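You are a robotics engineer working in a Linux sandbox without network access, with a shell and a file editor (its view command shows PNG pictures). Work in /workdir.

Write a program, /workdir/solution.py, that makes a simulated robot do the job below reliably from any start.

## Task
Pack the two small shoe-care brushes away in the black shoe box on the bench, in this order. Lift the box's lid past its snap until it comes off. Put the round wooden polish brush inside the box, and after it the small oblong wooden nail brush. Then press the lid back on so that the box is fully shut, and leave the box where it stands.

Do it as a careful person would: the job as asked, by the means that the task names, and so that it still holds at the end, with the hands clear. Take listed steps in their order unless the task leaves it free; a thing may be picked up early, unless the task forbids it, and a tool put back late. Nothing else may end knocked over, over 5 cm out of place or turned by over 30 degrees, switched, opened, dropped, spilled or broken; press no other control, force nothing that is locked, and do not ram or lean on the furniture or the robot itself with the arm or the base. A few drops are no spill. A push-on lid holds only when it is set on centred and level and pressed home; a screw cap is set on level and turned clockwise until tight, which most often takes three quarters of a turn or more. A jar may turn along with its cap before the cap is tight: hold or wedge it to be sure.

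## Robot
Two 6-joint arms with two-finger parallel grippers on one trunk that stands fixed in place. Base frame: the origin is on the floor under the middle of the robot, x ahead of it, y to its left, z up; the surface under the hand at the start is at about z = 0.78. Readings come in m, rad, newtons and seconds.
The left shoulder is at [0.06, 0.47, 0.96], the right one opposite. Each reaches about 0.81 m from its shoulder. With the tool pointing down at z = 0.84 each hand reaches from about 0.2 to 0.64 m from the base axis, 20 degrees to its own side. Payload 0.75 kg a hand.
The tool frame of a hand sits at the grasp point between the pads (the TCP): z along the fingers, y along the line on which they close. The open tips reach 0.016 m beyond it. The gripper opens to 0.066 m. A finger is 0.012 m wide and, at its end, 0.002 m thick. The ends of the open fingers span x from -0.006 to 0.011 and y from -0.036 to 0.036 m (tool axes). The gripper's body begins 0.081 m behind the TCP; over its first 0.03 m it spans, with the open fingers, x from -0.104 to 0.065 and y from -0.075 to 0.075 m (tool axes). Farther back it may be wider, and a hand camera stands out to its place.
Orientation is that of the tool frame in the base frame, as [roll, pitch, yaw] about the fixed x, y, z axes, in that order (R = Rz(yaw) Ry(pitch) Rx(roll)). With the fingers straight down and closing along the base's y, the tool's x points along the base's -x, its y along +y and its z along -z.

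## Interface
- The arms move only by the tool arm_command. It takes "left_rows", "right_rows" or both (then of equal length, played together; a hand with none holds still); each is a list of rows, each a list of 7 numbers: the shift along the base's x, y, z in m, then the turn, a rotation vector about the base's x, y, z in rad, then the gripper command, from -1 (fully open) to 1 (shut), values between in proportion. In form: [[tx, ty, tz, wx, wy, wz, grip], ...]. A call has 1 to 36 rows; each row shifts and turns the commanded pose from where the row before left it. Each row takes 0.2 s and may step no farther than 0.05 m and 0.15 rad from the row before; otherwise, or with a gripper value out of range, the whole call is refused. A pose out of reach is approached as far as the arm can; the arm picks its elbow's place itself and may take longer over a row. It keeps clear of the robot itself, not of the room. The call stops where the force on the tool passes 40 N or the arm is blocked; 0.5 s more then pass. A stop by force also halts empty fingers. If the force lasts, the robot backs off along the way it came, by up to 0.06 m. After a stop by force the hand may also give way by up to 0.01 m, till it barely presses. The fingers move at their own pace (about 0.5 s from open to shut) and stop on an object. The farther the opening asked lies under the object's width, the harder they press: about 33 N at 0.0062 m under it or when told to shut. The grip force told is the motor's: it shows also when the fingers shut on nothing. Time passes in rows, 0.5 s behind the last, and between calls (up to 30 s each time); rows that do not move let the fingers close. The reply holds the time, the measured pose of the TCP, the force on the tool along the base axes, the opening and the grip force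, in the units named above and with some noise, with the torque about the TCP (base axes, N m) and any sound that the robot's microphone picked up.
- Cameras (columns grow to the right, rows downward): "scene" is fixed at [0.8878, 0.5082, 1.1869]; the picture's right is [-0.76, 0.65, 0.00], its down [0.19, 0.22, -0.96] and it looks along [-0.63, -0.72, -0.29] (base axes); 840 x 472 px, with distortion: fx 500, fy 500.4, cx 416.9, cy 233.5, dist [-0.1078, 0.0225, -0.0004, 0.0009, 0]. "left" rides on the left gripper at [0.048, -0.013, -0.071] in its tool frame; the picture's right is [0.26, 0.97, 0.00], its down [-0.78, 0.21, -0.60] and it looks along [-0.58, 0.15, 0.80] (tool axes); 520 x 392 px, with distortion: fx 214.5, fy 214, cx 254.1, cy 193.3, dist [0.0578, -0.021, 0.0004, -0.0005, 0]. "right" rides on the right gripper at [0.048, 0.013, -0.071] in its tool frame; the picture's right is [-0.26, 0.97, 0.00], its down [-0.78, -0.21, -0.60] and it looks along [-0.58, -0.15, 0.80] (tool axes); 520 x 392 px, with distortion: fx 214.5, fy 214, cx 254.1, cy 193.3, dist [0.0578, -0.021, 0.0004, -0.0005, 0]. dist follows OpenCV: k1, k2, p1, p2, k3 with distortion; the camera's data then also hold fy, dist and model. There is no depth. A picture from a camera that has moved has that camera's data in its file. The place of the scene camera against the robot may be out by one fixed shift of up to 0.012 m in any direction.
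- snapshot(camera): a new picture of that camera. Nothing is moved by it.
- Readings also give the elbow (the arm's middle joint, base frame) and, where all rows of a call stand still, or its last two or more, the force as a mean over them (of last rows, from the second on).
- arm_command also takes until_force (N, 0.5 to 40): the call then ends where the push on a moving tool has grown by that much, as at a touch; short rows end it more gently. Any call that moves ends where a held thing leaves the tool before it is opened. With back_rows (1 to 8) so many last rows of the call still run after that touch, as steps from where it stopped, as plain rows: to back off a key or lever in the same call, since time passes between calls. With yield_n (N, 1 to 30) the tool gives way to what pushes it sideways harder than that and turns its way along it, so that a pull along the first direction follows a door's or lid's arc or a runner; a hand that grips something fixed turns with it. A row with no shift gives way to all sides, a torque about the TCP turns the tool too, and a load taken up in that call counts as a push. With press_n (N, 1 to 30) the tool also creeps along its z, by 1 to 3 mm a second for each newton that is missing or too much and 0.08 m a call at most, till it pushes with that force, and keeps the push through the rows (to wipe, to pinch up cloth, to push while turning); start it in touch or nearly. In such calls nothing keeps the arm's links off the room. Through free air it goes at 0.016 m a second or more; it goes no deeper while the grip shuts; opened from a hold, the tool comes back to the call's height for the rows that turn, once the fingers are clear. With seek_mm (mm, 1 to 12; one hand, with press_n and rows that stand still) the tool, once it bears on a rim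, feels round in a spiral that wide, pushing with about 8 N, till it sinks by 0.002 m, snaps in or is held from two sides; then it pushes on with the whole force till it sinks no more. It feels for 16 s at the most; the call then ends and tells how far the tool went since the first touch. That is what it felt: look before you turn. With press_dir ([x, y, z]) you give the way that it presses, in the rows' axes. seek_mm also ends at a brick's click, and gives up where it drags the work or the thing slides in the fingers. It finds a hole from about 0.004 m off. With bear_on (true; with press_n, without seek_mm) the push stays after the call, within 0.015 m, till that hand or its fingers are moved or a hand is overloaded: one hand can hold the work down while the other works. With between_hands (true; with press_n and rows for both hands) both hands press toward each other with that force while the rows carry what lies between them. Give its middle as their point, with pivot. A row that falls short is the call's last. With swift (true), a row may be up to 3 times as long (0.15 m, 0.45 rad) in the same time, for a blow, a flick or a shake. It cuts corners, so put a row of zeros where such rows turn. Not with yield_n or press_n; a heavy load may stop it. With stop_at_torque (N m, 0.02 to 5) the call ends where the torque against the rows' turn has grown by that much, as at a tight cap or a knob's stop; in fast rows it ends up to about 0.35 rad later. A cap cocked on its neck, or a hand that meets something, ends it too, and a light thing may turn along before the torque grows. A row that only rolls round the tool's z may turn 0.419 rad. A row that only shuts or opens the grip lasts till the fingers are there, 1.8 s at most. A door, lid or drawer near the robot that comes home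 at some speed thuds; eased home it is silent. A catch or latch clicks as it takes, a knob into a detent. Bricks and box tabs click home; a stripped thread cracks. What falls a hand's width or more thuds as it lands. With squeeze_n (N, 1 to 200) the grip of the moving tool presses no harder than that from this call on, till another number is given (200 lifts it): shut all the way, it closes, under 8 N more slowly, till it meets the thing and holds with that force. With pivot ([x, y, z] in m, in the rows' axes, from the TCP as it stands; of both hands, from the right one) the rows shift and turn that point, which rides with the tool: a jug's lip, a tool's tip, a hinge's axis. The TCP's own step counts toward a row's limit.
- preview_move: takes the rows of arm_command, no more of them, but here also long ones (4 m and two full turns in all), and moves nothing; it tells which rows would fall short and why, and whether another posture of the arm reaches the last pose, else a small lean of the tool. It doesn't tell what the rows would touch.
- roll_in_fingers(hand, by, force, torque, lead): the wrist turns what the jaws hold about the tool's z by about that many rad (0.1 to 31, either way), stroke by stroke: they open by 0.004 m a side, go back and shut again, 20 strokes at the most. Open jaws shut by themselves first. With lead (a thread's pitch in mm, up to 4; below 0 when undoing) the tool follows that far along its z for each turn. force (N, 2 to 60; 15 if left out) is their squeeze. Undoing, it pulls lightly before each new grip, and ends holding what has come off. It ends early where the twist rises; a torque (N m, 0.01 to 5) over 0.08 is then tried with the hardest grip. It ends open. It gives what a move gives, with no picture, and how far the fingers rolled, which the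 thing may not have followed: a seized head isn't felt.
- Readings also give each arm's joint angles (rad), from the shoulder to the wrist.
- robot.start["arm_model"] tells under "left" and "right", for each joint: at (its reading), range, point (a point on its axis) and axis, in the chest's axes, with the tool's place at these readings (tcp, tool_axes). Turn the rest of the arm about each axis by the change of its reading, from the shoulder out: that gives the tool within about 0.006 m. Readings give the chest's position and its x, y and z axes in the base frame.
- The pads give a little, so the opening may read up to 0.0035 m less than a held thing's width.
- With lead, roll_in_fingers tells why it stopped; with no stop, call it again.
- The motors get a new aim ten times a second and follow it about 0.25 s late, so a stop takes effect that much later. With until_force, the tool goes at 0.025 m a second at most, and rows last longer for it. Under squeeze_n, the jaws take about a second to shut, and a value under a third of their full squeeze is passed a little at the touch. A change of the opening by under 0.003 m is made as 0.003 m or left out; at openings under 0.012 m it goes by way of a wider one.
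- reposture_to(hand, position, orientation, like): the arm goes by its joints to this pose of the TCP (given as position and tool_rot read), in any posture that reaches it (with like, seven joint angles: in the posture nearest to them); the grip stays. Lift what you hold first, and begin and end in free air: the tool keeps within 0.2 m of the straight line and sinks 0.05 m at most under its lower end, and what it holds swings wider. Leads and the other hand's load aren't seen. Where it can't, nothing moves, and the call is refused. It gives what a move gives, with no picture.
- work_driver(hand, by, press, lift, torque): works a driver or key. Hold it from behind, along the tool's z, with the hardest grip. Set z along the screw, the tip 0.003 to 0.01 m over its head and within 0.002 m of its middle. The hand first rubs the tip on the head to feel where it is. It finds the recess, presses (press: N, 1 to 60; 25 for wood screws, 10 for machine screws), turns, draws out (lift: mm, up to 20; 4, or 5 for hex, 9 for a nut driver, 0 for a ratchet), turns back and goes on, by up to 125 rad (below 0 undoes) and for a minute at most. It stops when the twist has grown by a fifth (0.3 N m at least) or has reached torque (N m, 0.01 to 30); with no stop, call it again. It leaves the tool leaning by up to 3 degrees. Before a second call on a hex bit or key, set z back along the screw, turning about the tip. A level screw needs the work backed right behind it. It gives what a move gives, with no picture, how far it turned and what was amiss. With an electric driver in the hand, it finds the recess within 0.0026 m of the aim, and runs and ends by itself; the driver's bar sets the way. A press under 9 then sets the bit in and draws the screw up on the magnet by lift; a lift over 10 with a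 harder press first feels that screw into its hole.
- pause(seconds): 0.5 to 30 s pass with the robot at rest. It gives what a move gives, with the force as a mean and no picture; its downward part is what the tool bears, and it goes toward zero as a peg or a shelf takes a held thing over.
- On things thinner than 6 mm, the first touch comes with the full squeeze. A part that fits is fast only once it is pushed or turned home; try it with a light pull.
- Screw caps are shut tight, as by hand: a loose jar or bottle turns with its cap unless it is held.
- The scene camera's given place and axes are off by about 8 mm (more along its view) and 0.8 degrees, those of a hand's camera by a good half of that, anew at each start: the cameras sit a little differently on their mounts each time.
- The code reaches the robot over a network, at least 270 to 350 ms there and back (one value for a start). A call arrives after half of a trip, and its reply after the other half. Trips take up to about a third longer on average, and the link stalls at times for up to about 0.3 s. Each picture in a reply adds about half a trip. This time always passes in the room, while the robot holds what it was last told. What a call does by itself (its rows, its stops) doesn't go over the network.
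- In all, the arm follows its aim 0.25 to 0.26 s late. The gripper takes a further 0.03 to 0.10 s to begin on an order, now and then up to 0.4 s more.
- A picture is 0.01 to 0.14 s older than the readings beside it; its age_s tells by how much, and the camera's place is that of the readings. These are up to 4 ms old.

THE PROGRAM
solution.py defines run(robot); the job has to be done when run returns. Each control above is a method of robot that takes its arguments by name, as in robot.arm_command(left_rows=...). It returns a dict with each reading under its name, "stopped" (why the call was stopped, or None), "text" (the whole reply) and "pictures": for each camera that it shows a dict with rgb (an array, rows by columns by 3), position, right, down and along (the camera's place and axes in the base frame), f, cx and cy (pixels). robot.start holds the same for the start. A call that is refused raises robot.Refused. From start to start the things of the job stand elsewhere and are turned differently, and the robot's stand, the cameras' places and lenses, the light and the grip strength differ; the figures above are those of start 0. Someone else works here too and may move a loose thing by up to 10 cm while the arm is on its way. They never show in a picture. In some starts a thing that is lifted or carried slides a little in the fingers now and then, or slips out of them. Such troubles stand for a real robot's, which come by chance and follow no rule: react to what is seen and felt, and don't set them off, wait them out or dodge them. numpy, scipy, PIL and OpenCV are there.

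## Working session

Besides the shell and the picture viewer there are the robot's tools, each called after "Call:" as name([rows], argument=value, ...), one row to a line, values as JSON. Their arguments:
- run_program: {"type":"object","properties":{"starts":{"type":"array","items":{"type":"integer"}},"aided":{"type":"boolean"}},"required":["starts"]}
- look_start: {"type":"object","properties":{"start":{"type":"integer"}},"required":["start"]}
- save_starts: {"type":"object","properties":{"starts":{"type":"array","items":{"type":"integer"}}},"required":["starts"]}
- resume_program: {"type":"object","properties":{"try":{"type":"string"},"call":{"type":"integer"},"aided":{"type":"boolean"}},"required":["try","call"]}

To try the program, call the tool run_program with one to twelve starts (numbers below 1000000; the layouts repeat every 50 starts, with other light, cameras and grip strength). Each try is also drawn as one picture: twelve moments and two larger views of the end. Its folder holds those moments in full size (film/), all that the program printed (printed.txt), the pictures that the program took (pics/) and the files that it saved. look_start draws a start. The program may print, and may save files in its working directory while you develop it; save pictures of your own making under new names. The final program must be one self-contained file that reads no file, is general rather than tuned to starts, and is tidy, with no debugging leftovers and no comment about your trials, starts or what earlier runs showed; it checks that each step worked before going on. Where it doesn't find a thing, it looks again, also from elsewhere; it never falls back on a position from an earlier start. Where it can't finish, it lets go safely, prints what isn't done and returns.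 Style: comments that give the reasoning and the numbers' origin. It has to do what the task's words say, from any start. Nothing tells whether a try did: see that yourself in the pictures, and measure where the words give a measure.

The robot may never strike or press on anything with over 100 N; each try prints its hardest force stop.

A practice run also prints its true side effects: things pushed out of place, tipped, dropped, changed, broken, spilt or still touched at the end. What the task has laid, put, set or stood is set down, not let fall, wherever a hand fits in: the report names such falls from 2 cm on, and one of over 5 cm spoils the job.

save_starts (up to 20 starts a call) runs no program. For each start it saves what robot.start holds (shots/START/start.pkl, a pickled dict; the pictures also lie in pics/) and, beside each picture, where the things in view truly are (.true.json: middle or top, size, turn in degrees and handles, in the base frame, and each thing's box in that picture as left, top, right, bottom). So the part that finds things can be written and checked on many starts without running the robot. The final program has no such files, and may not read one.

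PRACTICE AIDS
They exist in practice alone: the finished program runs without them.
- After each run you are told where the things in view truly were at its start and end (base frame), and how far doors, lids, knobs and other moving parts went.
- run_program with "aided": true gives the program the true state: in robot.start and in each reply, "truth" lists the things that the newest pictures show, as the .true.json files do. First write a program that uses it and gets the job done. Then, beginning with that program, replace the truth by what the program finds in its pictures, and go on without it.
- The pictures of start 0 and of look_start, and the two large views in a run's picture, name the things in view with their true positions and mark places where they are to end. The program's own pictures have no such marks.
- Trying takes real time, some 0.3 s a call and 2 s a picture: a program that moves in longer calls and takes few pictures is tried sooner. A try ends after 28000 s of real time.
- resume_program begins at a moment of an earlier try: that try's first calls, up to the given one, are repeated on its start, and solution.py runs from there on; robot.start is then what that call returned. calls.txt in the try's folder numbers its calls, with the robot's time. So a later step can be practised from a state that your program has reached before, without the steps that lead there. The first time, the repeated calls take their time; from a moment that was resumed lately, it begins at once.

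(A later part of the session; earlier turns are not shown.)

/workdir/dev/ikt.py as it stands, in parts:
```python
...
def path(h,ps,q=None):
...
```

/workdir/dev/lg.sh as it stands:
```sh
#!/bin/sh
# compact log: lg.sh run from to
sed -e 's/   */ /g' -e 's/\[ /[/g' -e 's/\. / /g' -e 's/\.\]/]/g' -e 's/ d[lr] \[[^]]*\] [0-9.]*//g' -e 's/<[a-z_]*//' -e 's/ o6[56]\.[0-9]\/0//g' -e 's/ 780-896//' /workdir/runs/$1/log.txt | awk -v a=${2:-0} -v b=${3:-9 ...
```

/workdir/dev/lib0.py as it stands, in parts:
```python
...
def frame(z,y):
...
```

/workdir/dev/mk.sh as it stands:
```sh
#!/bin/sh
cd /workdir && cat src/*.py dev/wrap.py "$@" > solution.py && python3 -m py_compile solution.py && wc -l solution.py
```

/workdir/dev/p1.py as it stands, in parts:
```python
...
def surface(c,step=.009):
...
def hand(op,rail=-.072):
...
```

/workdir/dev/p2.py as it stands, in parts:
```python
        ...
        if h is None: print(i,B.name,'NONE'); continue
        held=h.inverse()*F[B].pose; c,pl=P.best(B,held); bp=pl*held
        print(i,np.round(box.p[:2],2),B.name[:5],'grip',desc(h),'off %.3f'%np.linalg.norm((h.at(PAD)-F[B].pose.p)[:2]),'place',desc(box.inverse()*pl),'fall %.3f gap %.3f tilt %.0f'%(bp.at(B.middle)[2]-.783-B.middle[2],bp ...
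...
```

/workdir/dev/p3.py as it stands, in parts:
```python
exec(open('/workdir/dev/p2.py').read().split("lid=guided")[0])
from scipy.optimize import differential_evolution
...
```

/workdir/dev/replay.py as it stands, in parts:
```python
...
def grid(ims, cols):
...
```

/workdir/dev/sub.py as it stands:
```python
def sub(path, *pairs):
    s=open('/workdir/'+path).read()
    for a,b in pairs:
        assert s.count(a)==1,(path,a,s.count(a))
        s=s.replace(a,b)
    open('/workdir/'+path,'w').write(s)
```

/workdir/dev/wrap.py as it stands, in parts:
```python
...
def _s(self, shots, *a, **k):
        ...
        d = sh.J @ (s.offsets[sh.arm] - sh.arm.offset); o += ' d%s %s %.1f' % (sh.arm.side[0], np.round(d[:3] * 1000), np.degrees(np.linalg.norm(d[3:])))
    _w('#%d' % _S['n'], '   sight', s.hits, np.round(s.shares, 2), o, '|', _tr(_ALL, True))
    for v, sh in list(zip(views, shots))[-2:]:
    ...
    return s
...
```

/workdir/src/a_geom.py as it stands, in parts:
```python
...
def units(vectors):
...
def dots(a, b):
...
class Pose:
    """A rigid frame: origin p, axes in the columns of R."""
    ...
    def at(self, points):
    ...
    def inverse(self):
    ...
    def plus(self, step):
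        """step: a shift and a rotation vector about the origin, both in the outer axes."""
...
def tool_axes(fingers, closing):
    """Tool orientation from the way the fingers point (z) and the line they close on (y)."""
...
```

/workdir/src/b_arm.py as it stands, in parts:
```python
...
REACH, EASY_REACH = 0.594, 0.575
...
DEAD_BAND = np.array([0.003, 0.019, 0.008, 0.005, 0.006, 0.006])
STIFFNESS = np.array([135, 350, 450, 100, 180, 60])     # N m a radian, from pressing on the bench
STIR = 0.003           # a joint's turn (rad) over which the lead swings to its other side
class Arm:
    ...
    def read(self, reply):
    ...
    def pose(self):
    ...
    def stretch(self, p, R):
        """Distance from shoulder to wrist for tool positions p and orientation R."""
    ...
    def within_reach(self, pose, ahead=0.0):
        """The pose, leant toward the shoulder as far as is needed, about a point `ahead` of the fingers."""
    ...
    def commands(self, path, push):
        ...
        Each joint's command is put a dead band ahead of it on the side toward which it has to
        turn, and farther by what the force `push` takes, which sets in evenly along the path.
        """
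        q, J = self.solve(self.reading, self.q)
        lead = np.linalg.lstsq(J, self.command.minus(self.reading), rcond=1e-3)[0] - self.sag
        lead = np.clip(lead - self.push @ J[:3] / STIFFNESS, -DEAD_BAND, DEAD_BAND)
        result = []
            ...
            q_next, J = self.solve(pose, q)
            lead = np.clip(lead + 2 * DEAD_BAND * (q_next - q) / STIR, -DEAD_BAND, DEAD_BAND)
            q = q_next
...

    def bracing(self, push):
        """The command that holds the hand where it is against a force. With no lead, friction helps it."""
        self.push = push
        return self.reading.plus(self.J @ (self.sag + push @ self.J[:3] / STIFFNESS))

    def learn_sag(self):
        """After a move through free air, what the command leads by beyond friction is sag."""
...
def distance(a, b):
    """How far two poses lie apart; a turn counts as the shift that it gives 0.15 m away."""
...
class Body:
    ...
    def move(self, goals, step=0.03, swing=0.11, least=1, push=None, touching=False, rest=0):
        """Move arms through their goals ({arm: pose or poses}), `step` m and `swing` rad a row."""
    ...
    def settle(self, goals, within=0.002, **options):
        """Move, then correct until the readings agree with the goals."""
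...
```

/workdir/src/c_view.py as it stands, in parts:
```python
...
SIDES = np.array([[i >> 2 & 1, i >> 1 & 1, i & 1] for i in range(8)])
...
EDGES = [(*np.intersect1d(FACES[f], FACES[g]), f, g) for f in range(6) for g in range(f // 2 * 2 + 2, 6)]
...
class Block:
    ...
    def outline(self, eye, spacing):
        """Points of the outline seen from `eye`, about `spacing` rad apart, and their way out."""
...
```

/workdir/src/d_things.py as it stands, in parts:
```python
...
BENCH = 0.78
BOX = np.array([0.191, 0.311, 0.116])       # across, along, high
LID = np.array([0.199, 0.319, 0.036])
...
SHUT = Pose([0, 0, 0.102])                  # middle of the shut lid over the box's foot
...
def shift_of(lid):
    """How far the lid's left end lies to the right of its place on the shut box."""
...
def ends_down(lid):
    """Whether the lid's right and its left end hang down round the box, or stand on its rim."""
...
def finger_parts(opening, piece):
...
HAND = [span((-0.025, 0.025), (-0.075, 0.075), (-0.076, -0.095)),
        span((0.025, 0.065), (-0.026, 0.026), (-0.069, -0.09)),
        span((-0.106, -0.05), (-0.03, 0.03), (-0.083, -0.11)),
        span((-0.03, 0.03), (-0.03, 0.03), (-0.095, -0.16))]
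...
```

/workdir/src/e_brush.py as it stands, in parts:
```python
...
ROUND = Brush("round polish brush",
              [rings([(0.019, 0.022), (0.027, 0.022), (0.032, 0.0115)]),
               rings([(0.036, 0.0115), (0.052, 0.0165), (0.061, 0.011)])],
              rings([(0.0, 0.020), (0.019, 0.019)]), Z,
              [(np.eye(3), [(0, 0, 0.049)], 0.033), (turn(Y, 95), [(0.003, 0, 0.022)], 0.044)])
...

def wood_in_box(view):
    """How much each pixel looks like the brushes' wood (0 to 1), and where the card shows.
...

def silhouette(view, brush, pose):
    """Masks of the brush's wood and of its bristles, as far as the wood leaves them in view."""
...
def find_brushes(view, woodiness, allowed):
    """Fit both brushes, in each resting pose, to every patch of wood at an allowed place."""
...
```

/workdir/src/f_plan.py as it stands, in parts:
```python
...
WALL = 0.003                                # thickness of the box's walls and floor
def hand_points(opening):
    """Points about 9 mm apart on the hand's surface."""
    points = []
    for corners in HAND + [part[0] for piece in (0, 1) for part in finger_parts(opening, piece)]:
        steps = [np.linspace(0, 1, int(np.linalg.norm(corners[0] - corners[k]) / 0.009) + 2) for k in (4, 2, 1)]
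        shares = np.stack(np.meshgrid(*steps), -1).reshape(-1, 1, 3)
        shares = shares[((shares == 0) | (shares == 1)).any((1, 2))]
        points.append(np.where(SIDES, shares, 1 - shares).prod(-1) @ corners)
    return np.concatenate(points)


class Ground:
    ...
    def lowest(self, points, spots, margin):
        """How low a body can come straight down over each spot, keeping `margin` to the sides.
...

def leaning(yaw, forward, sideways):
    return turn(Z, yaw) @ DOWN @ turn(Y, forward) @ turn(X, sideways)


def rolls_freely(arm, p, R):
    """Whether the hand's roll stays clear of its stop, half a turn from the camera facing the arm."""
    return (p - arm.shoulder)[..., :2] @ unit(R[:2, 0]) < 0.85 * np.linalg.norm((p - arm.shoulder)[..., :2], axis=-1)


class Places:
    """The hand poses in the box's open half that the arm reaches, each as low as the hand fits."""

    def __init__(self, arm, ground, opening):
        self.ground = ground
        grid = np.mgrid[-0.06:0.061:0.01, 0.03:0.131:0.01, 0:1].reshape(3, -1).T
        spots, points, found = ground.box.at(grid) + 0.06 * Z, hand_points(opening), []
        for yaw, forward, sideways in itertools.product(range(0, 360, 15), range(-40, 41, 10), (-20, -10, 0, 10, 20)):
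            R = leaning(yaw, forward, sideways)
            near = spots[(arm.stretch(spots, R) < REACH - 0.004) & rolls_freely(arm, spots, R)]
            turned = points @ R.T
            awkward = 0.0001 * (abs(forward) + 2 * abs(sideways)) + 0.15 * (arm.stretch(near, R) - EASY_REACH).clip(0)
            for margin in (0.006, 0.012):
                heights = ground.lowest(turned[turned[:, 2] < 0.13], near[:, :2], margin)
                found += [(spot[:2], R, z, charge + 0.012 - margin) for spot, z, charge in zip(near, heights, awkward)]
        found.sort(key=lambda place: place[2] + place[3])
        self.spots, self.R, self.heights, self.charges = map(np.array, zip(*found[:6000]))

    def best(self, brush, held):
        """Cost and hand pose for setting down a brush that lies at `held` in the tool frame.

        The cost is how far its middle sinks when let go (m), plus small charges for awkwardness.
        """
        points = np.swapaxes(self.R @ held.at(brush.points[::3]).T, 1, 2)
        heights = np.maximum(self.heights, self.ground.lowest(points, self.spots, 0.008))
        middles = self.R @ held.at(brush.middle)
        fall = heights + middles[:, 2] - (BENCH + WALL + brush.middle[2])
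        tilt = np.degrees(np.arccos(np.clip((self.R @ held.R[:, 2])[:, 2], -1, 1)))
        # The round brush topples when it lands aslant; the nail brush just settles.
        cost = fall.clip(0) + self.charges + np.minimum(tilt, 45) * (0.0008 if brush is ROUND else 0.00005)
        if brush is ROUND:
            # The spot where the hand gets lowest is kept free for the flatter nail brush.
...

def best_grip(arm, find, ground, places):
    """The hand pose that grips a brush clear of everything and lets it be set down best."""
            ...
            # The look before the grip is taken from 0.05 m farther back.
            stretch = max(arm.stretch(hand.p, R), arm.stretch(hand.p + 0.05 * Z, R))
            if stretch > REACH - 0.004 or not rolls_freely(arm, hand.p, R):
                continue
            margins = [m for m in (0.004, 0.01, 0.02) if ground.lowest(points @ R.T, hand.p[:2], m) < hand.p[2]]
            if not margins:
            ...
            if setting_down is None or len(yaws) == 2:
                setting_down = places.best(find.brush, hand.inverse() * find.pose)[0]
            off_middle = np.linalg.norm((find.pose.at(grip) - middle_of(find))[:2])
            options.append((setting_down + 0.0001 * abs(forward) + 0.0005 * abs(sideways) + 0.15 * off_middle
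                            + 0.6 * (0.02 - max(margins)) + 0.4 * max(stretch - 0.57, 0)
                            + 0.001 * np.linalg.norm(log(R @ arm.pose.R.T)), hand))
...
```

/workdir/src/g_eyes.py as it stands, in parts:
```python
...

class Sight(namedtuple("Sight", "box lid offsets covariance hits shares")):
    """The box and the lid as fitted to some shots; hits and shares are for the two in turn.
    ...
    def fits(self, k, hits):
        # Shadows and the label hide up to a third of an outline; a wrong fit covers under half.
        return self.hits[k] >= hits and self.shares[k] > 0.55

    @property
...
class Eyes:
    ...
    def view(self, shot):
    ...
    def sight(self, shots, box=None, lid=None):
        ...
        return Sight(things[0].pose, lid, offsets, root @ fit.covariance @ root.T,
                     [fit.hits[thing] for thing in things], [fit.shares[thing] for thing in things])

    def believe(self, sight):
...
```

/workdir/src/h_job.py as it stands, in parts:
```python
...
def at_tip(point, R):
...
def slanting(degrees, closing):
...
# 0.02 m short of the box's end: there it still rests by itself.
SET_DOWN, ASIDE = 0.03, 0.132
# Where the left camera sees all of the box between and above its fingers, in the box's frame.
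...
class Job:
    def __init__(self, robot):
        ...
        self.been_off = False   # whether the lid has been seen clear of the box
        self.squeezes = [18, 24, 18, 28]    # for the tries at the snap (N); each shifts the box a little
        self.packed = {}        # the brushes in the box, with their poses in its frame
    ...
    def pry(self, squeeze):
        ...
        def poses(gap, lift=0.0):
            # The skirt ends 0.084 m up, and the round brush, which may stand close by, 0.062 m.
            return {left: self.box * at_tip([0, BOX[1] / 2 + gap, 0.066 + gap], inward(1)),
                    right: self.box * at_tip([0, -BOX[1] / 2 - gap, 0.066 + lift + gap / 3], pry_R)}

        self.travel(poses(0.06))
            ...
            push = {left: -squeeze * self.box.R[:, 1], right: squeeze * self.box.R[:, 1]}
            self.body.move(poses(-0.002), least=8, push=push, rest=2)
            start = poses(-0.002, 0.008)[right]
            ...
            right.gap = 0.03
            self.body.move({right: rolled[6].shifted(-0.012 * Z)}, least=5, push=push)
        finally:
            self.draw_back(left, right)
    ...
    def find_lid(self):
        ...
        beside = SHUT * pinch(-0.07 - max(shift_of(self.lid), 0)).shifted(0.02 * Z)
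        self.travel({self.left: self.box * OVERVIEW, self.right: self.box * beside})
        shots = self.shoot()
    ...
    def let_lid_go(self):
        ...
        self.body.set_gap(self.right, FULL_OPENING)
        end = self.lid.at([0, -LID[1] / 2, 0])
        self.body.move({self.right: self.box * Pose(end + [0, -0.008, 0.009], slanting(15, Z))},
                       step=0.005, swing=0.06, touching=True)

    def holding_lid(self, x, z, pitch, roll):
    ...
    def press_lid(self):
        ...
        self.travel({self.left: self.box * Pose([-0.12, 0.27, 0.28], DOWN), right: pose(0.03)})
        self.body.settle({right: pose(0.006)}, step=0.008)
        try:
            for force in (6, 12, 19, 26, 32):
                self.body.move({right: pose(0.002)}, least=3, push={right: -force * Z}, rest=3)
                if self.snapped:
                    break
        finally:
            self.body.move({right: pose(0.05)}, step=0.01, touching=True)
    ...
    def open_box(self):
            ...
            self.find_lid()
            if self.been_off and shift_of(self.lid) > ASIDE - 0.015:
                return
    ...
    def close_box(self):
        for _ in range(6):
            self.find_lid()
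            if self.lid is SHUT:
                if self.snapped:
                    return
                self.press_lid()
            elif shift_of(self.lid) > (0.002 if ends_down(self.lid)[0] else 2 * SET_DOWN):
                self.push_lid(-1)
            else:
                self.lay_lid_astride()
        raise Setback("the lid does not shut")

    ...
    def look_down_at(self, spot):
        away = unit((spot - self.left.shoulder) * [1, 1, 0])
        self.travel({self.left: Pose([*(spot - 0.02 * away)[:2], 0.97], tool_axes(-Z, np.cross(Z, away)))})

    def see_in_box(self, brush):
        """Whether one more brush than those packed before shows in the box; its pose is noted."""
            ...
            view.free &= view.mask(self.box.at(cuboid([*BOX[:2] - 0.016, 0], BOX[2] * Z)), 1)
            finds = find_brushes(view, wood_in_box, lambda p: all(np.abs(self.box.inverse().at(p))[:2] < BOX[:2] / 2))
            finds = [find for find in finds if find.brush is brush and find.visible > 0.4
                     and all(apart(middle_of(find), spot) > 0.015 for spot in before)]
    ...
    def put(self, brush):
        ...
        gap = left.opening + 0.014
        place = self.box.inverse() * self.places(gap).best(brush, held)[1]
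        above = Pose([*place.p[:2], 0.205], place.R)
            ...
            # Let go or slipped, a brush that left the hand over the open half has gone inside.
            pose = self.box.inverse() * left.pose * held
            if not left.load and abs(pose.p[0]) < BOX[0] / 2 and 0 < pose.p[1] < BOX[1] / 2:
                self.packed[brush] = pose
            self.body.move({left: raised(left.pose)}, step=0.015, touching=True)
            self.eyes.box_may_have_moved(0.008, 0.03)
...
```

```bash
cd /workdir/dev; cat > /tmp/ed.py <<'EOF'
from sub import sub
s=open('/workdir/src/f_plan.py').read()
a=s.index('def leaning('); b=s.index('def best_grip(')
new='''def leaning(yaw, forward, sideways):
    """Tool axes for fingers that point down but for a lean about the tool's y and x (degrees)."""
    return Rotation.from_euler("ZYX", np.stack([yaw, forward + 180, sideways], -1), degrees=True).as_matrix()


def reaches(arm, p, R):
    """Whether the hand gets there, with its roll clear of the stop: half a turn from its camera facing the arm."""
    facing = dots(units((p - arm.shoulder)[..., :2]), units(R[..., :2, 0]))
    return (arm.stretch(p, R) < REACH - 0.004) & (facing < 0.85)


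def turned_by(R, points):
    return np.swapaxes(R @ points.T, -1, -2)


class Places:
    """Hand poses in the box's open half, each as low as the hand fits.

    The left arm barely reaches into a box that stands to the right. It has to lean, and its
    camera then comes down on the rim, so a few degrees decide how low a brush can be let go.
    """
    # A place is x and y in the box's frame, and the three angles of `leaning`.
    GRID = np.mgrid[-0.06:0.061:0.01, 0.03:0.131:0.01, 0:360:15, -40:41:10, -20:21:10].reshape(5, -1).T
    STEPS = np.array([0.01, 0.01, 15, 10, 10])

    def __init__(self, arm, ground, opening):
        self.arm, self.ground, self.points = arm, ground, hand_points(opening)
        rated = np.concatenate([self.rate(part) for part in np.array_split(self.GRID, 100)])
        self.coarse = rated[np.argsort(rated[:, 5] + rated[:, 6])[:6000]]

    def frames(self, places):
        return self.ground.box.at(places[:, :2] @ [X, Y] + 0.07 * Z), leaning(*places[:, 2:5].T)

    def rate(self, places):
        """The places within reach, each with its lowest height and a charge (m) for awkwardness."""
        spots, R = self.frames(places)
        near = reaches(self.arm, spots, R)
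        places, spots, R = places[near], spots[near], R[near]
        points = turned_by(R, self.points)
        tight, roomy = (self.ground.lowest(points, spots[:, :2], margin) for margin in (0.006, 0.012))
        heights = np.where(roomy < tight + 0.006, roomy, tight)
        charges = (0.006 * (heights < roomy) + np.abs(places[:, 3:5]) @ [0.0001, 0.0002]
                   + 0.15 * (self.arm.stretch(spots, R) - EASY_REACH).clip(0))
        return np.c_[places, heights, charges]

    def costs(self, rated, brush, held):
        """Costs and hand heights for setting down a brush that lies at `held` in the tool frame.

        The cost is how far its middle sinks when let go, plus the charges.
        """
        spots, R = self.frames(rated)
        points = turned_by(R, held.at(brush.points[::3]))
        heights = np.maximum(rated[:, 5], self.ground.lowest(points, spots[:, :2], 0.008))
        middles = R @ held.at(brush.middle)
        fall = (heights + middles[:, 2] - (BENCH + WALL + brush.middle[2])).clip(0)
        tilt = np.degrees(np.arccos(np.clip((R @ held.R[:, 2])[:, 2], -1, 1)))
        # A fall weighs the more the longer it is. The round brush topples when it lands aslant.
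        costs = fall + 20 * fall ** 2 + rated[:, 6] + np.minimum(tilt, 45) * (0.0008 if brush is ROUND else 0.00005)
        if brush is ROUND:
            # The spot where the hand gets lowest is kept free for the flatter nail brush.
            kept = self.frames(self.coarse[:1])[0]
            costs += 0.4 * (0.07 - np.linalg.norm((spots + middles - kept)[:, :2], axis=1)).clip(0)
        return costs, heights

    def best(self, brush, held):
        """The best hand pose, found by scattering ever closer round the best of the grid."""
        rated, random = self.coarse, np.random.default_rng(0)
        for spread in (0.5, 0.4, 0.3, 0.2, 0.1):
            rated = rated[np.argsort(self.costs(rated, brush, held)[0])[:50]]
            tries = np.repeat(rated[:, :5], 30, 0) + spread * self.STEPS * random.standard_normal((1500, 5))
            rated = np.r_[rated, self.rate(tries)]
        costs, heights = self.costs(rated, brush, held)
        k = costs.argmin()
        spots, R = self.frames(rated)
        return Pose([*spots[k, :2], heights[k]], R[k])


'''
s=s[:a]+new+s[b:]
open('/workdir/src/f_plan.py','w').write(s)
sub('src/f_plan.py',
('''    """Points about 9 mm apart on the hand's surface."""
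    points = []
    for corners in HAND + [part[0] for piece in (0, 1) for part in finger_parts(opening, piece)]:
        steps = [np.linspace(0, 1, int(np.linalg.norm(corners[0] - corners[k]) / 0.009) + 2) for k in (4, 2, 1)]
        shares = np.stack(np.meshgrid(*steps), -1).reshape(-1, 1, 3)
        shares = shares[((shares == 0) | (shares == 1)).any((1, 2))]
        points.append(np.where(SIDES, shares, 1 - shares).prod(-1) @ corners)
    return np.concatenate(points)
''','''    """Points about 0.01 m apart on the edges of the hand."""
    blocks = HAND + [part[0] for piece in (0, 1) for part in finger_parts(opening, piece)]
    lines = [np.linspace(*corners[[a, b]], int(np.linalg.norm(corners[a] - corners[b]) / 0.01) + 2)
             for corners in blocks for a, b, *_ in EDGES]
    return np.unique(np.concatenate(lines), axis=0)
'''),
('''            stretch = max(arm.stretch(hand.p, R), arm.stretch(hand.p + 0.05 * Z, R))
            if stretch > REACH - 0.004 or not rolls_freely(arm, hand.p, R):
                continue
''','''            if not reaches(arm, hand.p + np.outer([0, 0.05], Z), R).all():
                continue
'''),
("places.best(find.brush, hand.inverse() * find.pose)[0]","places.costs(places.coarse, find.brush, hand.inverse() * find.pose)[0].min()"),
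("0.4 * max(stretch - 0.57, 0)","0.4 * max(arm.stretch(hand.p, R) - 0.57, 0)"))
sub('src/h_job.py',("self.places(gap).best(brush, held)[1]","self.places(gap).best(brush, held)"))
sub('dev/p2.py',("c,pl=P.best(B,held)","pl=P.best(B,held)"))
EOF
PYTHONPATH=. python3 /tmp/ed.py; cd ..; python3 dev/p2.py 0.03 1 12 0 14 5 6 13 17 19
```

```text
1 [ 0.46 -0.05] round grip [0.542 0.161 0.837] lean10 off 0.000 place [-0.024  0.059  0.066] lean11 fall 0.007 gap 0.006 tilt 1 1.3 0.7s
1 [ 0.46 -0.05] nail  grip [0.286 0.152 0.811] lean 0 off 0.015 place [0.03  0.116 0.04 ] lean 9 fall 0.005 gap 0.001 tilt 9 1.3 2.9s
12 [ 0.46 -0.05] round grip [0.627 0.159 0.837] lean23 off 0.000 place [-0.028  0.059  0.061] lean21 fall 0.001 gap 0.000 tilt 3 1.2 0.3s
12 [ 0.46 -0.05] nail  grip [0.336 0.202 0.812] lean10 off 0.028 place [0.018 0.124 0.038] lean14 fall 0.003 gap 0.001 tilt 10 1.2 3.0s
0 [ 0.51 -0.1 ] round grip [0.569 0.143 0.836] lean12 off 0.000 place [-0.063  0.077  0.073] lean16 fall 0.015 gap 0.013 tilt 4 0.6 0.6s
0 [ 0.51 -0.1 ] nail  grip [0.462 0.16  0.812] lean30 off 0.028 place [-0.014  0.11   0.069] lean16 fall 0.025 gap 0.011 tilt 24 0.5 0.7s
14 [ 0.51 -0.15] round grip [0.604 0.057 0.837] lean32 off 0.000 place [-0.016  0.111  0.085] lean25 fall 0.026 gap 0.023 tilt 10 0.4 0.2s
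14 [ 0.51 -0.15] nail  grip [0.538 0.163 0.808] lean30 off 0.028 place [-0.036  0.085  0.092] lean28 fall 0.037 gap 0.012 tilt 58 0.4 1.4s
5 [ 0.51 -0.1 ] round grip [0.587 0.229 0.836] lean12 off 0.000 place [-0.06   0.077  0.073] lean16 fall 0.014 gap 0.013 tilt 4 0.5 0.5s
5 [ 0.51 -0.1 ] nail  grip [0.316 0.224 0.812] lean30 off 0.028 place [-0.013  0.11   0.068] lean15 fall 0.024 gap 0.010 tilt 24 0.5 1.6s
6 [ 0.51 -0.1 ] round grip [0.573 0.166 0.836] lean12 off 0.000 place [-0.059  0.078  0.072] lean15 fall 0.013 gap 0.012 tilt 4 0.5 0.4s
6 [ 0.51 -0.1 ] nail  grip [0.377 0.099 0.812] lean30 off 0.028 place [-0.013  0.111  0.068] lean15 fall 0.025 gap 0.011 tilt 24 0.5 1.2s
13 [ 0.46 -0.15] round grip [0.506 0.221 0.837] lean20 off 0.000 place [-0.033  0.109  0.074] lean16 fall 0.014 gap 0.013 tilt 4 0.5 0.6s
13 [ 0.46 -0.15] nail  grip [0.538 0.139 0.808] lean30 off 0.028 place [-0.019  0.07   0.082] lean25 fall 0.031 gap 0.007 tilt 49 0.5 1.2s
17 [ 0.51 -0.1 ] round grip [0.633 0.17  0.834] lean23 off 0.000 place [0.011 0.11  0.068] lean21 fall 0.010 gap 0.007 tilt 12 0.6 0.3s
17 [ 0.51 -0.1 ] nail  grip [0.5   0.228 0.808] lean30 off 0.028 place [-0.033  0.09   0.078] lean21 fall 0.024 gap 0.000 tilt 51 0.6 2.4s
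19 [ 0.46 -0.15] round grip [0.565 0.051 0.837] lean30 off 0.000 place [-0.022  0.108  0.072] lean16 fall 0.013 gap 0.009 tilt 16 0.5 0.3s
19 [ 0.46 -0.15] nail  grip [0.337 0.112 0.812] lean32 off 0.028 place [-0.051  0.069  0.077] lean21 fall 0.032 gap 0.017 tilt 25 0.5 0.7s
```

```bash
cd /workdir/dev; cat > /tmp/ed.py <<'EOF'
from sub import sub
sub('src/b_arm.py',
("""    def bracing(self, push):
        \"\"\"The command that holds the hand where it is against a force. With no lead, friction helps it.\"\"\"
        self.push = push
        return self.reading.plus(self.J @ (self.sag + push @ self.J[:3] / STIFFNESS))

""",""),
("""        turn, and farther by what the force `push` takes, which sets in evenly along the path.
        \"\"\"
""","""        turn, and farther by what the force `push` takes, which sets in evenly along the path.
        A hand that only has to stand up to that force gets no lead, so that friction helps it.
        \"\"\"
        band = DEAD_BAND * (distance(self.pose, path[-1]) > 1e-6)
"""),
("lead = np.clip(lead + 2 * DEAD_BAND * (q_next - q) / STIR, -DEAD_BAND, DEAD_BAND)","lead = np.clip(lead + 2 * band * (q_next - q) / STIR, -band, band)"))
sub('src/g_eyes.py',
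('"box lid offsets covariance hits shares"','"box lid offsets covariance hits shares surprise"'),
("""        # Shadows and the label hide up to a third of an outline; a wrong fit covers under half.
        return self.hits[k] >= hits and self.shares[k] > 0.55
""","""        # A wrong fit covers under half of an outline. But the box's foot may be lost in its own
        # shadow, so less will do for a box that is found within three deviations of its place.
        return self.hits[k] >= hits and self.shares[k] > (0.3 if k == 0 and self.surprise < 3 else 0.55)
"""),
("""[fit.shares[thing] for thing in things])
""","""[fit.shares[thing] for thing in things],
                     np.linalg.norm(fit.state[:15]))
"""))
sub('src/h_job.py',
("SET_DOWN, ASIDE = 0.03, 0.132","SET_DOWN, ASIDE = 0.03, 0.13"),
("self.squeezes = [18, 24, 18, 28] ","self.squeezes = [16, 20, 16, 22] "),
("""            return {left: self.box * at_tip([0, BOX[1] / 2 + gap, 0.066 + gap], inward(1)),
                    right: self.box * at_tip([0, -BOX[1] / 2 - gap, 0.066 + lift + gap / 3], pry_R)}
""","""            # The far finger is in line with the left hand, or the squeeze would turn the box.
            return {left: self.box * at_tip([0.003, BOX[1] / 2 + 0.002 + gap, 0.068 + gap], inward(1)),
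                    right: self.box * at_tip([-0.013, -BOX[1] / 2 - gap, 0.066 + lift + gap / 3], pry_R)}
"""),
("self.body.move(poses(-0.002), least=8, push=push, rest=2)","self.body.move({left: left.pose, right: poses(-0.002)[right]}, least=8, push=push, rest=2)"),
("least=5, push=push)\n        finally","least=5, push={right: 0.6 * push[right]})\n        finally"),
("self.travel({self.left: self.box * OVERVIEW, self.right: self.box * beside})","self.travel({self.left: self.left.within_reach(self.box * OVERVIEW, ahead=0.2), self.right: self.box * beside})"),
("""        self.travel({self.left: Pose([*(spot - 0.02 * away)[:2], 0.97], tool_axes(-Z, np.cross(Z, away)))})
""","""        pose = Pose([*(spot - 0.02 * away)[:2], 0.97], tool_axes(-Z, np.cross(Z, away)))
        self.travel({self.left: self.left.within_reach(pose, ahead=0.1)})
"""),
("""        end = self.lid.at([0, -LID[1] / 2, 0])
        self.body.move({self.right: self.box * Pose(end + [0, -0.008, 0.009], slanting(15, Z))},
                       step=0.005, swing=0.06, touching=True)
""","""        height = BENCH + self.lid.at([0, -LID[1] / 2, 0])[2] + 0.009
        self.body.move({self.right: Pose([*self.right.pose.p[:2], height], self.box.R @ slanting(15, Z))},
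                       step=0.005, swing=0.06, touching=True)
"""),
("""        self.body.settle({right: pose(0.006)}, step=0.008)
        try:
            for force in (6, 12, 19, 26, 32):
                self.body.move({right: pose(0.002)}, least=3, push={right: -force * Z}, rest=3)
                if self.snapped:
                    break
""","""        try:
            # The hand's height is only known to 0.01 m, which is worth 20 N either way.
            for force in range(0, 49, 8):
                self.body.move({right: pose(0.004)}, step=0.006, least=3, push={right: -force * Z}, rest=3)
                if self.snapped or right.force[2] > 30:
                    break
"""),
("if self.been_off and shift_of(self.lid) > ASIDE - 0.015:","if self.been_off and shift_of(self.lid) > ASIDE - 0.012:"),
("""        for _ in range(6):
            self.find_lid()
            if self.lid is SHUT:
                if self.snapped:
                    return
                self.press_lid()
            elif shift_of(self.lid) > (0.002 if ends_down(self.lid)[0] else 2 * SET_DOWN):
                self.push_lid(-1)
            else:
                self.lay_lid_astride()
""","""        pushed = False
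        for _ in range(6):
            self.find_lid()
            if self.lid is SHUT:
                if self.snapped:
                    return
                self.press_lid()
            # A lid that has been pushed home and still stands on the rim would only shove the box.
            elif shift_of(self.lid) > (2 * SET_DOWN if not ends_down(self.lid)[0] else 0.01 if pushed else 0):
                self.push_lid(-1)
                pushed = True
            else:
                self.lay_lid_astride()
                pushed = False
"""))
sub('dev/wrap.py',("'   sight', s.hits, np.round(s.shares, 2), o,","'   sight', s.hits, np.round(s.shares, 2), 's%.1f' % s.surprise, o,"))
EOF
PYTHONPATH=. python3 /tmp/ed.py; cd ..; grep -n "brushes" runs/018_start12/log.txt | cut -c1-150; grep -n "brushes" runs/019_start*/log.txt | cut -c1-150|head
```

```text
28:#44    brushes  nail0 [289. 199.] c0.92 v0.55 nail0 [588.  48.] c0.82 v0.25 roun1 [623. 150.] c0.49 v1.00 |  round[626 158 811 y-107 t0 780-842] na
30:#46    brushes  roun0 [609. 148.] c0.44 v1.00 |  round[626 158 811 y-107 t0 780-842] nail[305 202 797 y-180 t0 780-814]
32:#51    brushes  roun0 [609. 150.] c0.55 v1.00 |  round[626 158 811 y-107 t0 780-842] nail[305 202 797 y-180 t0 780-814]
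34:#55    brushes  roun0 [612. 145.] c0.53 v1.00 |  round[626 158 811 y-107 t0 780-842] nail[305 202 797 y-180 t0 780-814]
38:#59    brushes  |  round[480 -87 974 y-120 t10 939-1010] nail[305 202 797 y-180 t0 780-814]
42:#66    brushes  nail0 [ 467. -143.] c0.87 v0.61 |  round[478 -79 815 y-122 t0 784-846] nail[305 202 797 y-180 t0 780-814]
44:#68    brushes  nail0 [290. 201.] c0.92 v0.50 |  round[478 -79 815 y-122 t0 784-846] nail[305 202 797 y-180 t0 780-814]
46:#70    brushes  |  round[478 -79 815 y-122 t0 784-846] nail[305 202 797 y-180 t0 780-814]
48:#72    brushes  nail0 [288. 203.] c0.86 v0.50 |  round[478 -79 815 y-122 t0 784-846] nail[305 202 797 y-180 t0 780-814]
50:#74    brushes  nail0 [293. 182.] c0.89 v0.50 |  round[478 -79 815 y-122 t0 784-846] nail[305 202 797 y-180 t0 780-814]
52:#76    brushes  |  round[478 -79 815 y-122 t0 784-846] nail[305 202 797 y-180 t0 780-814]
54:#78    brushes  nail2 [675. -88.] c0.54 v0.50 |  round[478 -79 815 y-122 t0 784-846] nail[305 202 797 y-180 t0 780-814]
56:#80    brushes  nail0 [289. 201.] c0.93 v1.00 nail1 [208. 110.] c0.68 v0.75 nail1 [206. 117.] c0.61 v0.75 nail0 [632.  40.] c0.88 v0.75 |  round[47
58:#82    brushes  nail0 [289. 202.] c0.94 v0.80 |  round[478 -79 815 y-122 t0 784-846] nail[305 202 797 y-180 t0 780-814]
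60:#87    brushes  nail0 [288. 201.] c0.92 v0.97 |  round[478 -79 815 y-122 t0 784-846] nail[305 202 797 y-180 t0 780-814]
62:#90    brushes  nail0 [289. 201.] c0.91 v1.00 |  round[478 -79 815 y-122 t0 784-846] nail[305 202 797 y-180 t0 780-814]
66:#94    brushes  nail0 [474.  22.] c0.79 v0.47 nail0 [406. -73.] c0.61 v1.00 |  round[478 -79 815 y-122 t0 784-846] nail[458 -4 970 y92 t8 946-994]
70:#103    brushes  |  round[478 -79 815 y-122 t0 784-846] nail[457 -6 801 y91 t0 784-818]
runs/019_start0/log.txt:40:#39    brushes  nail0 [474. 128.] c0.86 v1.00 roun0 [572. 138.] c0.56 v1.00
runs/019_start0/log.txt:43:#41    brushes  roun0 [566. 139.] c0.66 v1.00 roun1 [471. 103.] c0.86 v0.25
runs/019_start0/log.txt:49:#44    brushes  nail1 [256. 150.] c0.50 v1.00 nail0 [474. 127.] c0.86 v1.00 roun0 [571. 138.] c0.56 v1.00
runs/019_start0/log.txt:52:#46    brushes  roun0 [567. 139.] c0.66 v1.00 roun0 [480. 102.] c0.81 v0.34
runs/019_start0/log.txt:59:#49    brushes  nail0 [474. 127.] c0.86 v1.00 roun0 [569. 139.] c0.52 v1.00
runs/019_start0/log.txt:63:#51    brushes  roun0 [566. 139.] c0.66 v1.00 roun0 [480. 103.] c0.78 v0.28
runs/019_start0/log.txt:70:#54    brushes  nail0 [474. 127.] c0.86 v1.00 roun0 [570. 138.] c0.55 v1.00
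runs/019_start0/log.txt:74:#56    brushes  roun0 [566. 139.] c0.68 v1.00 roun0 [480. 104.] c0.83 v0.34
runs/019_start0/log.txt:83:#61    brushes  nail0 [476. 108.] c0.87 v0.77 roun0 [575. 116.] c0.56 v1.00
runs/019_start0/log.txt:87:#63    brushes  roun0 [570. 137.] c0.68 v1.00
```

```bash
cd /workdir/dev; cat > /tmp/ed.py <<'EOF'
s=open('/workdir/src/e_brush.py').read()
a=s.index('def wood_in_box('); b=s.index('def silhouette(')
new='''def hue_off(view, brown, *terms):
    """How much yellower each pixel is than the brown ground, whose hue drifts with the given terms."""
    if brown.sum() < 3000:
        return np.zeros(brown.shape, np.float32)
    terms = [np.clip(term, *np.percentile(term[brown], [4, 96])) for term in terms]
    terms = np.stack([np.ones_like(view.hue), *terms], -1)
    A, b = terms[brown][::11], view.hue[brown][::11]
    miss = b - np.median(b)
    for _ in range(4):
        weight = 1 / (1 + (miss / 0.03) ** 2)
        drift = np.linalg.lstsq(A * weight[:, None], b * weight, rcond=None)[0]
        miss = b - A @ drift
    off = (view.hue - terms @ drift).astype(np.float32)
    # What is left drifts slowly across the picture, as from plank to plank.
    plain = (brown & (np.abs(off) < 0.04)).astype(np.float32)
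    return off - cv2.GaussianBlur(off * plain, (0, 0), 20) / (cv2.GaussianBlur(plain, (0, 0), 20) + 0.05)


def wood_in_box(view):
    """How much each pixel looks like the brushes' wood (0 to 1), and where the card shows.

    That wood is redder than the card by about 0.1 in hue; so is card in shadow, but that is dark.
    """
    brown = (view.brown > 0.3) & (view.free > 0)
    red = -hue_off(view, brown, view.rgb[..., 1] / 255)
    return cv2.GaussianBlur(np.clip(red / 0.08, 0, 1) * brown, (0, 0), 0.7), brown & (red < 0.05)


def wood_on_bench(view):
    """How much each pixel looks like the brushes' wood (0 to 1), and where the bench shows.

    That wood is yellower than the bench by 0.08 or more in hue, against a grain of 0.015.
    """
    red, green, blue = np.moveaxis(view.rgb, -1, 0)
    brown = (red - blue > 14 + 0.07 * red) & (red + 4 > green) & (green > blue) & (view.free > 0)
    # The floor is yellowish too, but greyer than wood that is not overexposed.
    saturation = 1 - blue / (red + 1)
    if brown.any():
        brown &= (saturation > 0.62 * np.percentile(saturation[brown], 60)) | (red > 235)
    yellow = hue_off(view, brown, green / 255, saturation)
    return cv2.GaussianBlur(np.clip(yellow / 0.08, 0, 1) * brown, (0, 0), 0.7), brown & (yellow < 0.05)


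'''
open('/workdir/src/e_brush.py','w').write(s[:a]+new+s[b:])
from sub import sub
sub('src/h_job.py',("""            finds = find_brushes(view, wood_in_box, lambda p: all(np.abs(self.box.inverse().at(p))[:2] < BOX[:2] / 2))
""","""            finds = find_brushes(view, wood_in_box, self.in_open_half)
"""),
("""    def see_in_box(self, brush):""","""    def in_open_half(self, point):
        x, y, _ = self.box.inverse().at(point)
        return abs(x) < BOX[0] / 2 and 0 < y < BOX[1] / 2

    def see_in_box(self, brush):"""),
("""            pose = self.box.inverse() * left.pose * held
            if not left.load and abs(pose.p[0]) < BOX[0] / 2 and 0 < pose.p[1] < BOX[1] / 2:
                self.packed[brush] = pose
""","""            if not left.load and self.in_open_half(left.pose.at(held.p)):
                self.packed[brush] = self.box.inverse() * left.pose * held
"""))
EOF
PYTHONPATH=. python3 /tmp/ed.py; cd ..; python3 dev/t3.py 020_start12:87 020_start12:108
```

```text
(no output)
```

View /workdir/dev/o.png

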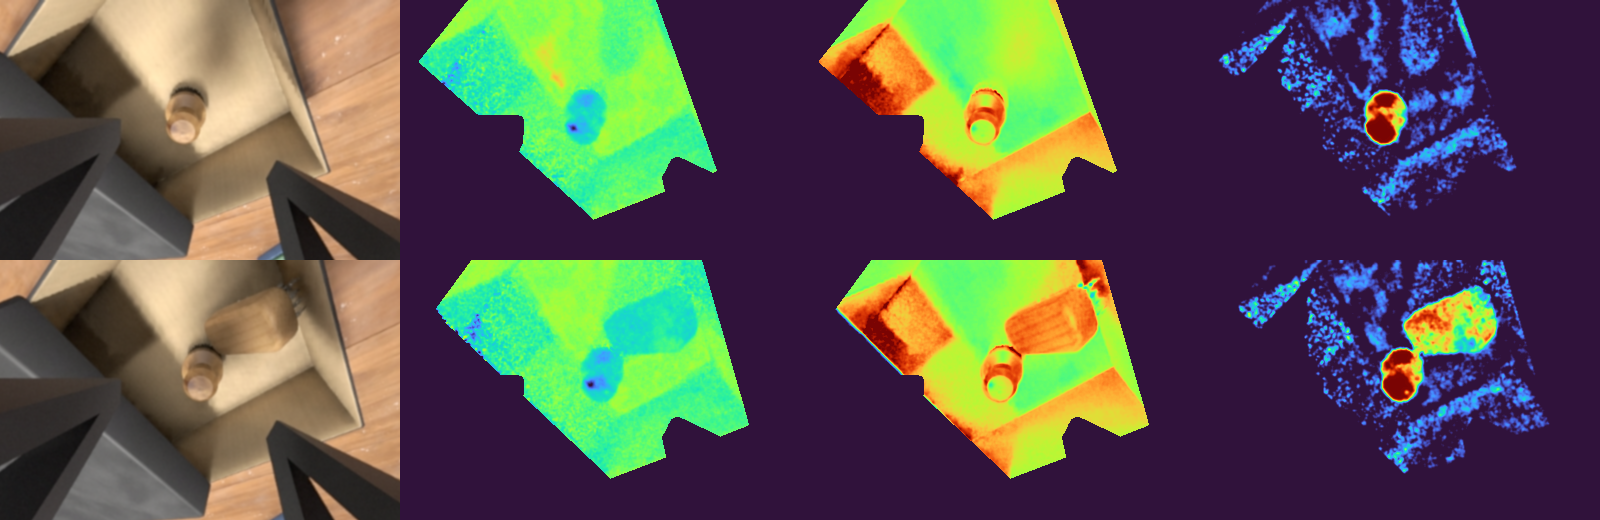

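```bash
cd /workdir; sed -i 's/np.clip(red \/ 0.08, 0, 1) \* brown, (0, 0), 0.7), brown \& (red < 0.05)/np.clip(red \/ 0.06, 0, 1) * brown, (0, 0), 0.7), brown \& (red < 0.04)/' src/e_brush.py
sh dev/mk.sh
```

```text
1684 solution.py
```

Call:
run_program(starts=[0,14,51,63], aided=true)

```text
start 0: the program ran to its end; ended at 173 s after 106 calls; force stops 0; side effects: none; picture: runs/021_start0/film.png
truly, at the start (base frame, m): shoe box middle [0.51, -0.1, 0.838], turned -90.0 degrees; round polish brush middle [0.572, 0.146, 0.811], turned 137.0 degrees; nail brush middle [0.475, 0.135, 0.797], turned 118.0 degrees; box lid middle [0.51, -0.1, 0.882], turned -90.0 degrees
truly, at the end (base frame, m): shoe box middle [0.512, -0.08, 0.838], turned -88.0 degrees; round polish brush middle [0.572, 0.146, 0.811], turned 137.0 degrees; nail brush middle [0.475, 0.135, 0.797], turned 118.0 degrees; box lid middle [0.517, -0.253, 0.871], turned -88.0 degrees; black school shoe middle [0.661, 0.387, 0.822], turned -89.0 degrees
truly, parts that move: right bench drawer slides from 0 (shut) to 320 (open) mm: 0 at the start, 0 to 0 on the way, 0 at the end; left bench drawer slides from 0 (shut) to 320 (open) mm: 0 at the start, 0 to 0 on the way, 0 at the end
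#43 Setback: stopped in row 5 (right hand): the held thing left the tool
#58 Setback: the lid is not loose between the fingers
#61 Setback: the lid is not seen on the box
#72 Setback: the shoe box was not found
#83 Setback: the shoe box was not found
#94 Setback: the shoe box was not found
#105 Setback: the shoe box was not found
#106 Not done: take the lid off; put the round polish brush in; put the nail brush in; press the lid back on

start 14: the program ran to its end; ended at 491 s after 253 calls; force stops 0; side effects: round polish brush was let fall 2 cm into its place; picture: runs/021_start14/film.png
truly, at the start (base frame, m): shoe box middle [0.51, -0.15, 0.838], turned -90.0 degrees; round polish brush middle [0.605, 0.058, 0.811], turned 24.0 degrees; nail brush middle [0.572, 0.17, 0.797], turned -169.0 degrees; box lid middle [0.51, -0.15, 0.882], turned -90.0 degrees
truly, at the end (base frame, m): shoe box middle [0.513, -0.13, 0.838], turned -90.0 degrees; box lid middle [0.513, -0.13, 0.882], turned -90.0 degrees
truly, parts that move: left bench drawer slides from 0 (shut) to 320 (open) mm: 0 at the start, 0 to 0 on the way, 0 at the end; right bench drawer slides from 0 (shut) to 320 (open) mm: 0 at the start, 0 to 0 on the way, 0 at the end
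#46 Setback: stopped in row 5 (right hand): the held thing left the tool
#78 Setback: the round polish brush is not where it was
#122 Setback: the round polish brush is not seen in the box
#253 Done.

start 51: the program ran to its end; ended at 281 s after 148 calls; force stops 0; side effects: none; picture: runs/021_start51/film.png
truly, at the start (base frame, m): shoe box middle [0.46, -0.05, 0.838], turned -90.0 degrees; round polish brush middle [0.542, 0.164, 0.811], turned 26.0 degrees; nail brush middle [0.268, 0.145, 0.797], turned 22.0 degrees; box lid middle [0.46, -0.05, 0.882], turned -90.0 degrees
truly, at the end (base frame, m): shoe box middle [0.467, -0.039, 0.838], turned -90.0 degrees; box lid middle [0.467, -0.039, 0.882], turned -90.0 degrees
#103 Setback: stopped in row 4 (left hand): the held thing left the tool
#148 Done.

start 63: the program ran to its end; ended at 220 s after 130 calls; force stops 0; side effects: none; picture: runs/021_start63/film.png
truly, at the start (base frame, m): shoe box middle [0.46, -0.15, 0.838], turned -90.0 degrees; round polish brush middle [0.505, 0.221, 0.811], turned -42.0 degrees; nail brush middle [0.528, 0.106, 0.797], turned -108.0 degrees; box lid middle [0.46, -0.15, 0.882], turned -90.0 degrees
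truly, at the end (base frame, m): shoe box middle [0.478, -0.118, 0.838], turned -88.0 degrees; round polish brush middle [0.505, 0.221, 0.811], turned -42.0 degrees; nail brush middle [0.528, 0.106, 0.797], turned -108.0 degrees; box lid middle [0.433, -0.285, 0.885], turned -67.0 degrees; black school shoe middle [0.611, 0.337, 0.822], turned -89.0 degrees; black school shoe middle [0.622, 0.451, 0.823], turned -87.0 degrees
truly, parts that move: small spray bottle trigger turns from 0 (shut) to 20 (open) degrees: -0 at the start, -0 to -0 on the way, -0 at the end
#52 Setback: the box is not where it was
#63 Setback: the shoe box was not found
#93 Setback: the lid is not loose between the fingers
#96 Setback: the lid is not seen on the box
#107 Setback: the shoe box was not found
#118 Setback: the shoe box was not found
#129 Setback: the shoe box was not found
#130 Not done: take the lid off; put the round polish brush in; put the nail brush in; press the lid back on
```

```bash
cd /workdir; sh dev/lg.sh 021_start0 4 64 190
```

```text
#4 13s travel L[508 116 913] F[7 -2 5] R[478 -334 871] F[3 -1 5] | 
#6 sight [118] [0.76] s1.5 box [503 -107] y-0.9 | 
#7 15s pry L[509 73 876] F[-18 12 2] o0.0/26 R[486 -289 859] F[-14 -2 6] o30.0/0 | 
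#9 sight [117] [0.74] s0.9 box [503 -107] y-0.8 | 
#10 18s pry L[508 64 866] F[6 0 5] o0.0/26 R[488 -278 857] F[-14 -2 7] o30.0/0 | 
#11 19s pry L[510 63 865] F[-19 15 4] o0.0/26 | lid[510 -101 882 y-90 t0 864-900] box[510 -101 838 y-90 t0]
#12 20s pry L[508 62 865] F[-22 15 2] o0.0/25 | 
#13 21s pry R[488 -279 855] F[17 -3 -10] o30.0/0 | 
#14 24s pry L[508 63 864] F[-15 28 -1] o0.0/26 R[490 -274 856] F[-4 -21 -1] o30.0/0 | lid[510 -99 882 y-90 t0 864-900] box[510 -99 838 y-90 t0]
#15 26s pry R[488 -273 862] F[3 -20 -9] o29.7/0 | lid[510 -98 882 y-90 t0 864-900] box[510 -98 838 y-90 t0]
#16 28s pry R[491 -273 868] F[-17 -19 5] o29.7/0 | lid[512 -98 884 y-90 t1 864-904] box[512 -98 840 y-90 t1 780-899]
#17 30s pry R[495 -273 870] F[-18 -20 5] o29.7/0 | lid[518 -97 888 y-90 t2 864-913] box[516 -98 844 y-90 t2 780-908]
#18 >> ['heard: pop']
#18 32s pry R[501 -272 873] F[-19 -22 5] o30.0/0 | lid[523 -95 893 y-90 t5 865-921] box[519 -98 847 y-90 t5 780-913]
#19 34s pry R[496 -274 856] F[20 -15 -10] o30.0/0 | lid[519 -99 885 y-90 t1 865-904] box[519 -99 839 y-90 t1 780-899]
#20 36s draw_back L[504 75 862] F[20 -12 -7] o0.0/26 R[498 -286 858] F[-18 1 7] o30.0/0 | lid[517 -100 883 y-90 t0 865-901] box[517 -100 838 y-89 t0]
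#21 37s draw_back L[504 117 861] F[20 -10 -6] o0.0/26 R[511 -326 860] F[-19 2 7] o30.0/0 | 
#22 42s travel L[368 15 1070] F[-12 19 -13] R[500 -347 907] F[-14 4 6] | 
#24 sight [61, 61] [0.91 0.79] s1.6 box [511 -107] y-0.7 lid/seat [-1 1 8] [-0 0.3 0.1] | 
#25 45s pinch_lid R[508 -293 884] F[-14 0 6] | 
#26 sight [54] [0.7] s3.7 box [508 -111] y-0.3 | 
#27 46s pinch_lid R[506 -285 884] F[-14 0 6] | 
#28 48s pinch_lid R[506 -284 885] F[-10 0 1] | 
#29 49s pinch_lid R[509 -276 885] F[6 -2 -9] | lid[518 -99 883 y-90 t0 865-901]
#31 sight [109] [0.74] s1.4 box [508 -110] y-0.2 | box[518 -100 838 y-89 t0]
#32 52s pinch_lid R[510 -275 887] F[2 -1 -1] o34.8/33 | lid[518 -98 884 y-90 t0 865-902] box[518 -98 838 y-89 t0]
#33 56s lift_lid R[501 -310 948] F[16 0 -10] o34.8/33 | lid[507 -136 968 y-89 t10 918-1018] box[516 -97 838 y-89 t0]
#35 sight [44, 84] [0.79 0.89] s2.8 box [511 -107] y0.6 lid/seat [1 -34 81] [4.2 -6.8 -4.7] | lid[507 -137 968 y-89 t10 918-1017]
#36 58s lift_lid R[504 -311 935] F[-15 1 6] o34.8/33 | lid[495 -139 960 y-85 t13 901-1019]
#37 61s lift_lid R[505 -310 909] F[-16 2 7] o34.8/34 | lid[494 -138 935 y-84 t13 874-996]
#38 62s lift_lid R[517 -311 908] F[-17 0 7] o34.8/33 | lid[507 -138 934 y-85 t13 873-994] box[517 -96 838 y-89 t0]
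#39 64s lift_lid R[518 -311 898] F[-15 1 11] o34.8/33 | lid[509 -139 927 y-85 t13 870-984] box[516 -97 838 y-89 t0]
#40 >> ['stopped in row 5 (right hand): the held thing left the tool; the commanded pose is now the measured one']
#40 67s lift_lid R[517 -312 879] F[-3 0 0] o0.0/23 | lid[513 -119 896 y-88 t7 859-932] box[512 -84 838 y-88 t0]
#41 69s lift_lid R[517 -312 879] F[-1 0 0] | 
#42 70s draw_back R[521 -327 882] F[-16 3 8] | 
#43 72s draw_back R[528 -371 887] F[-17 4 8] | 
#43 !! Setback: stopped in row 5 (right hand): the held thing left the tool
#44 75s travel L[375 19 1074] F[-15 19 -13] R[519 -349 909] F[-15 1 6] | 
#46 sight [50, 67] [0.67 0.76] s3.5 box [507 -132] y0.7 lid/seat [-1 4 15] [6 -0.5 1.1] | 
#47 78s pinch_lid R[511 -316 884] F[3 -1 5] | 
#48 sight [47] [0.64] s0.7 box [507 -133] y0.6 | 
#49 80s pinch_lid R[507 -302 879] F[5 -1 3] | 
#50 81s pinch_lid R[507 -302 882] F[-1 1 -9] | 
#51 82s pinch_lid R[509 -302 883] F[16 -1 -13] | 
#52 83s pinch_lid R[510 -300 884] F[14 -3 -9] | 
#54 sight [114] [0.7] s1.2 box [507 -133] y1.1 | 
#55 86s pinch_lid R[511 -300 886] F[5 0 -6] o0.0/25 | lid[512 -136 931 y-87 t27 843-1020] box[512 -83 838 y-88 t0]
#56 88s slide_lid_aside R[511 -300 886] F[3 -1 -5] | lid[515 -201 919 y-88 t54 780-1058] box[512 -81 838 y-88 t0]
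#57 89s draw_back R[511 -317 888] F[-8 2 5] | lid[515 -210 900 y-88 t42 780-1020] box[512 -80 838 y-88 t0]
#58 91s draw_back R[511 -363 892] F[-15 5 6] | lid[517 -253 871 y-88 t28 780-961]
#58 !! Setback: the lid is not loose between the fingers
#59 93s travel L[364 1 1071] F[3 -4 8] R[515 -376 910] F[-2 1 5] | 
#61 sight [22, 16] [0.3 0.22] s0.7 box [506 -132] y0.9 lid/seat [4 28 34] [5.9 3.7 -1.8] | 
#61 sight [24, 29] [0.34 0.39] s0.9 box [506 -127] y0.9 lid/seat [-10 28 13] [-1 6.9 0 ] | 
#61 sight [31, 37] [0.54 0.37] s0.7 box [506 -137] y0.7 lid/seat [5 -70 21] [23 1.6 -5.3] | 
#61 !! Setback: the lid is not seen on the box
#63 sight [32] [0.26] s1.7 box [480 -260] y-24.7 | 
#64 101s travel L[379 353 1018] F[13 -6 1] R[381 -352 1012] F[18 4 5] | 
end lid[517 -253 871 y-88 t28 780-961] box[512 -80 838 y-88 t0] round[572 146 811 y137 t0 780-842] nail[475 135 797 y118 t0 780-814]
```

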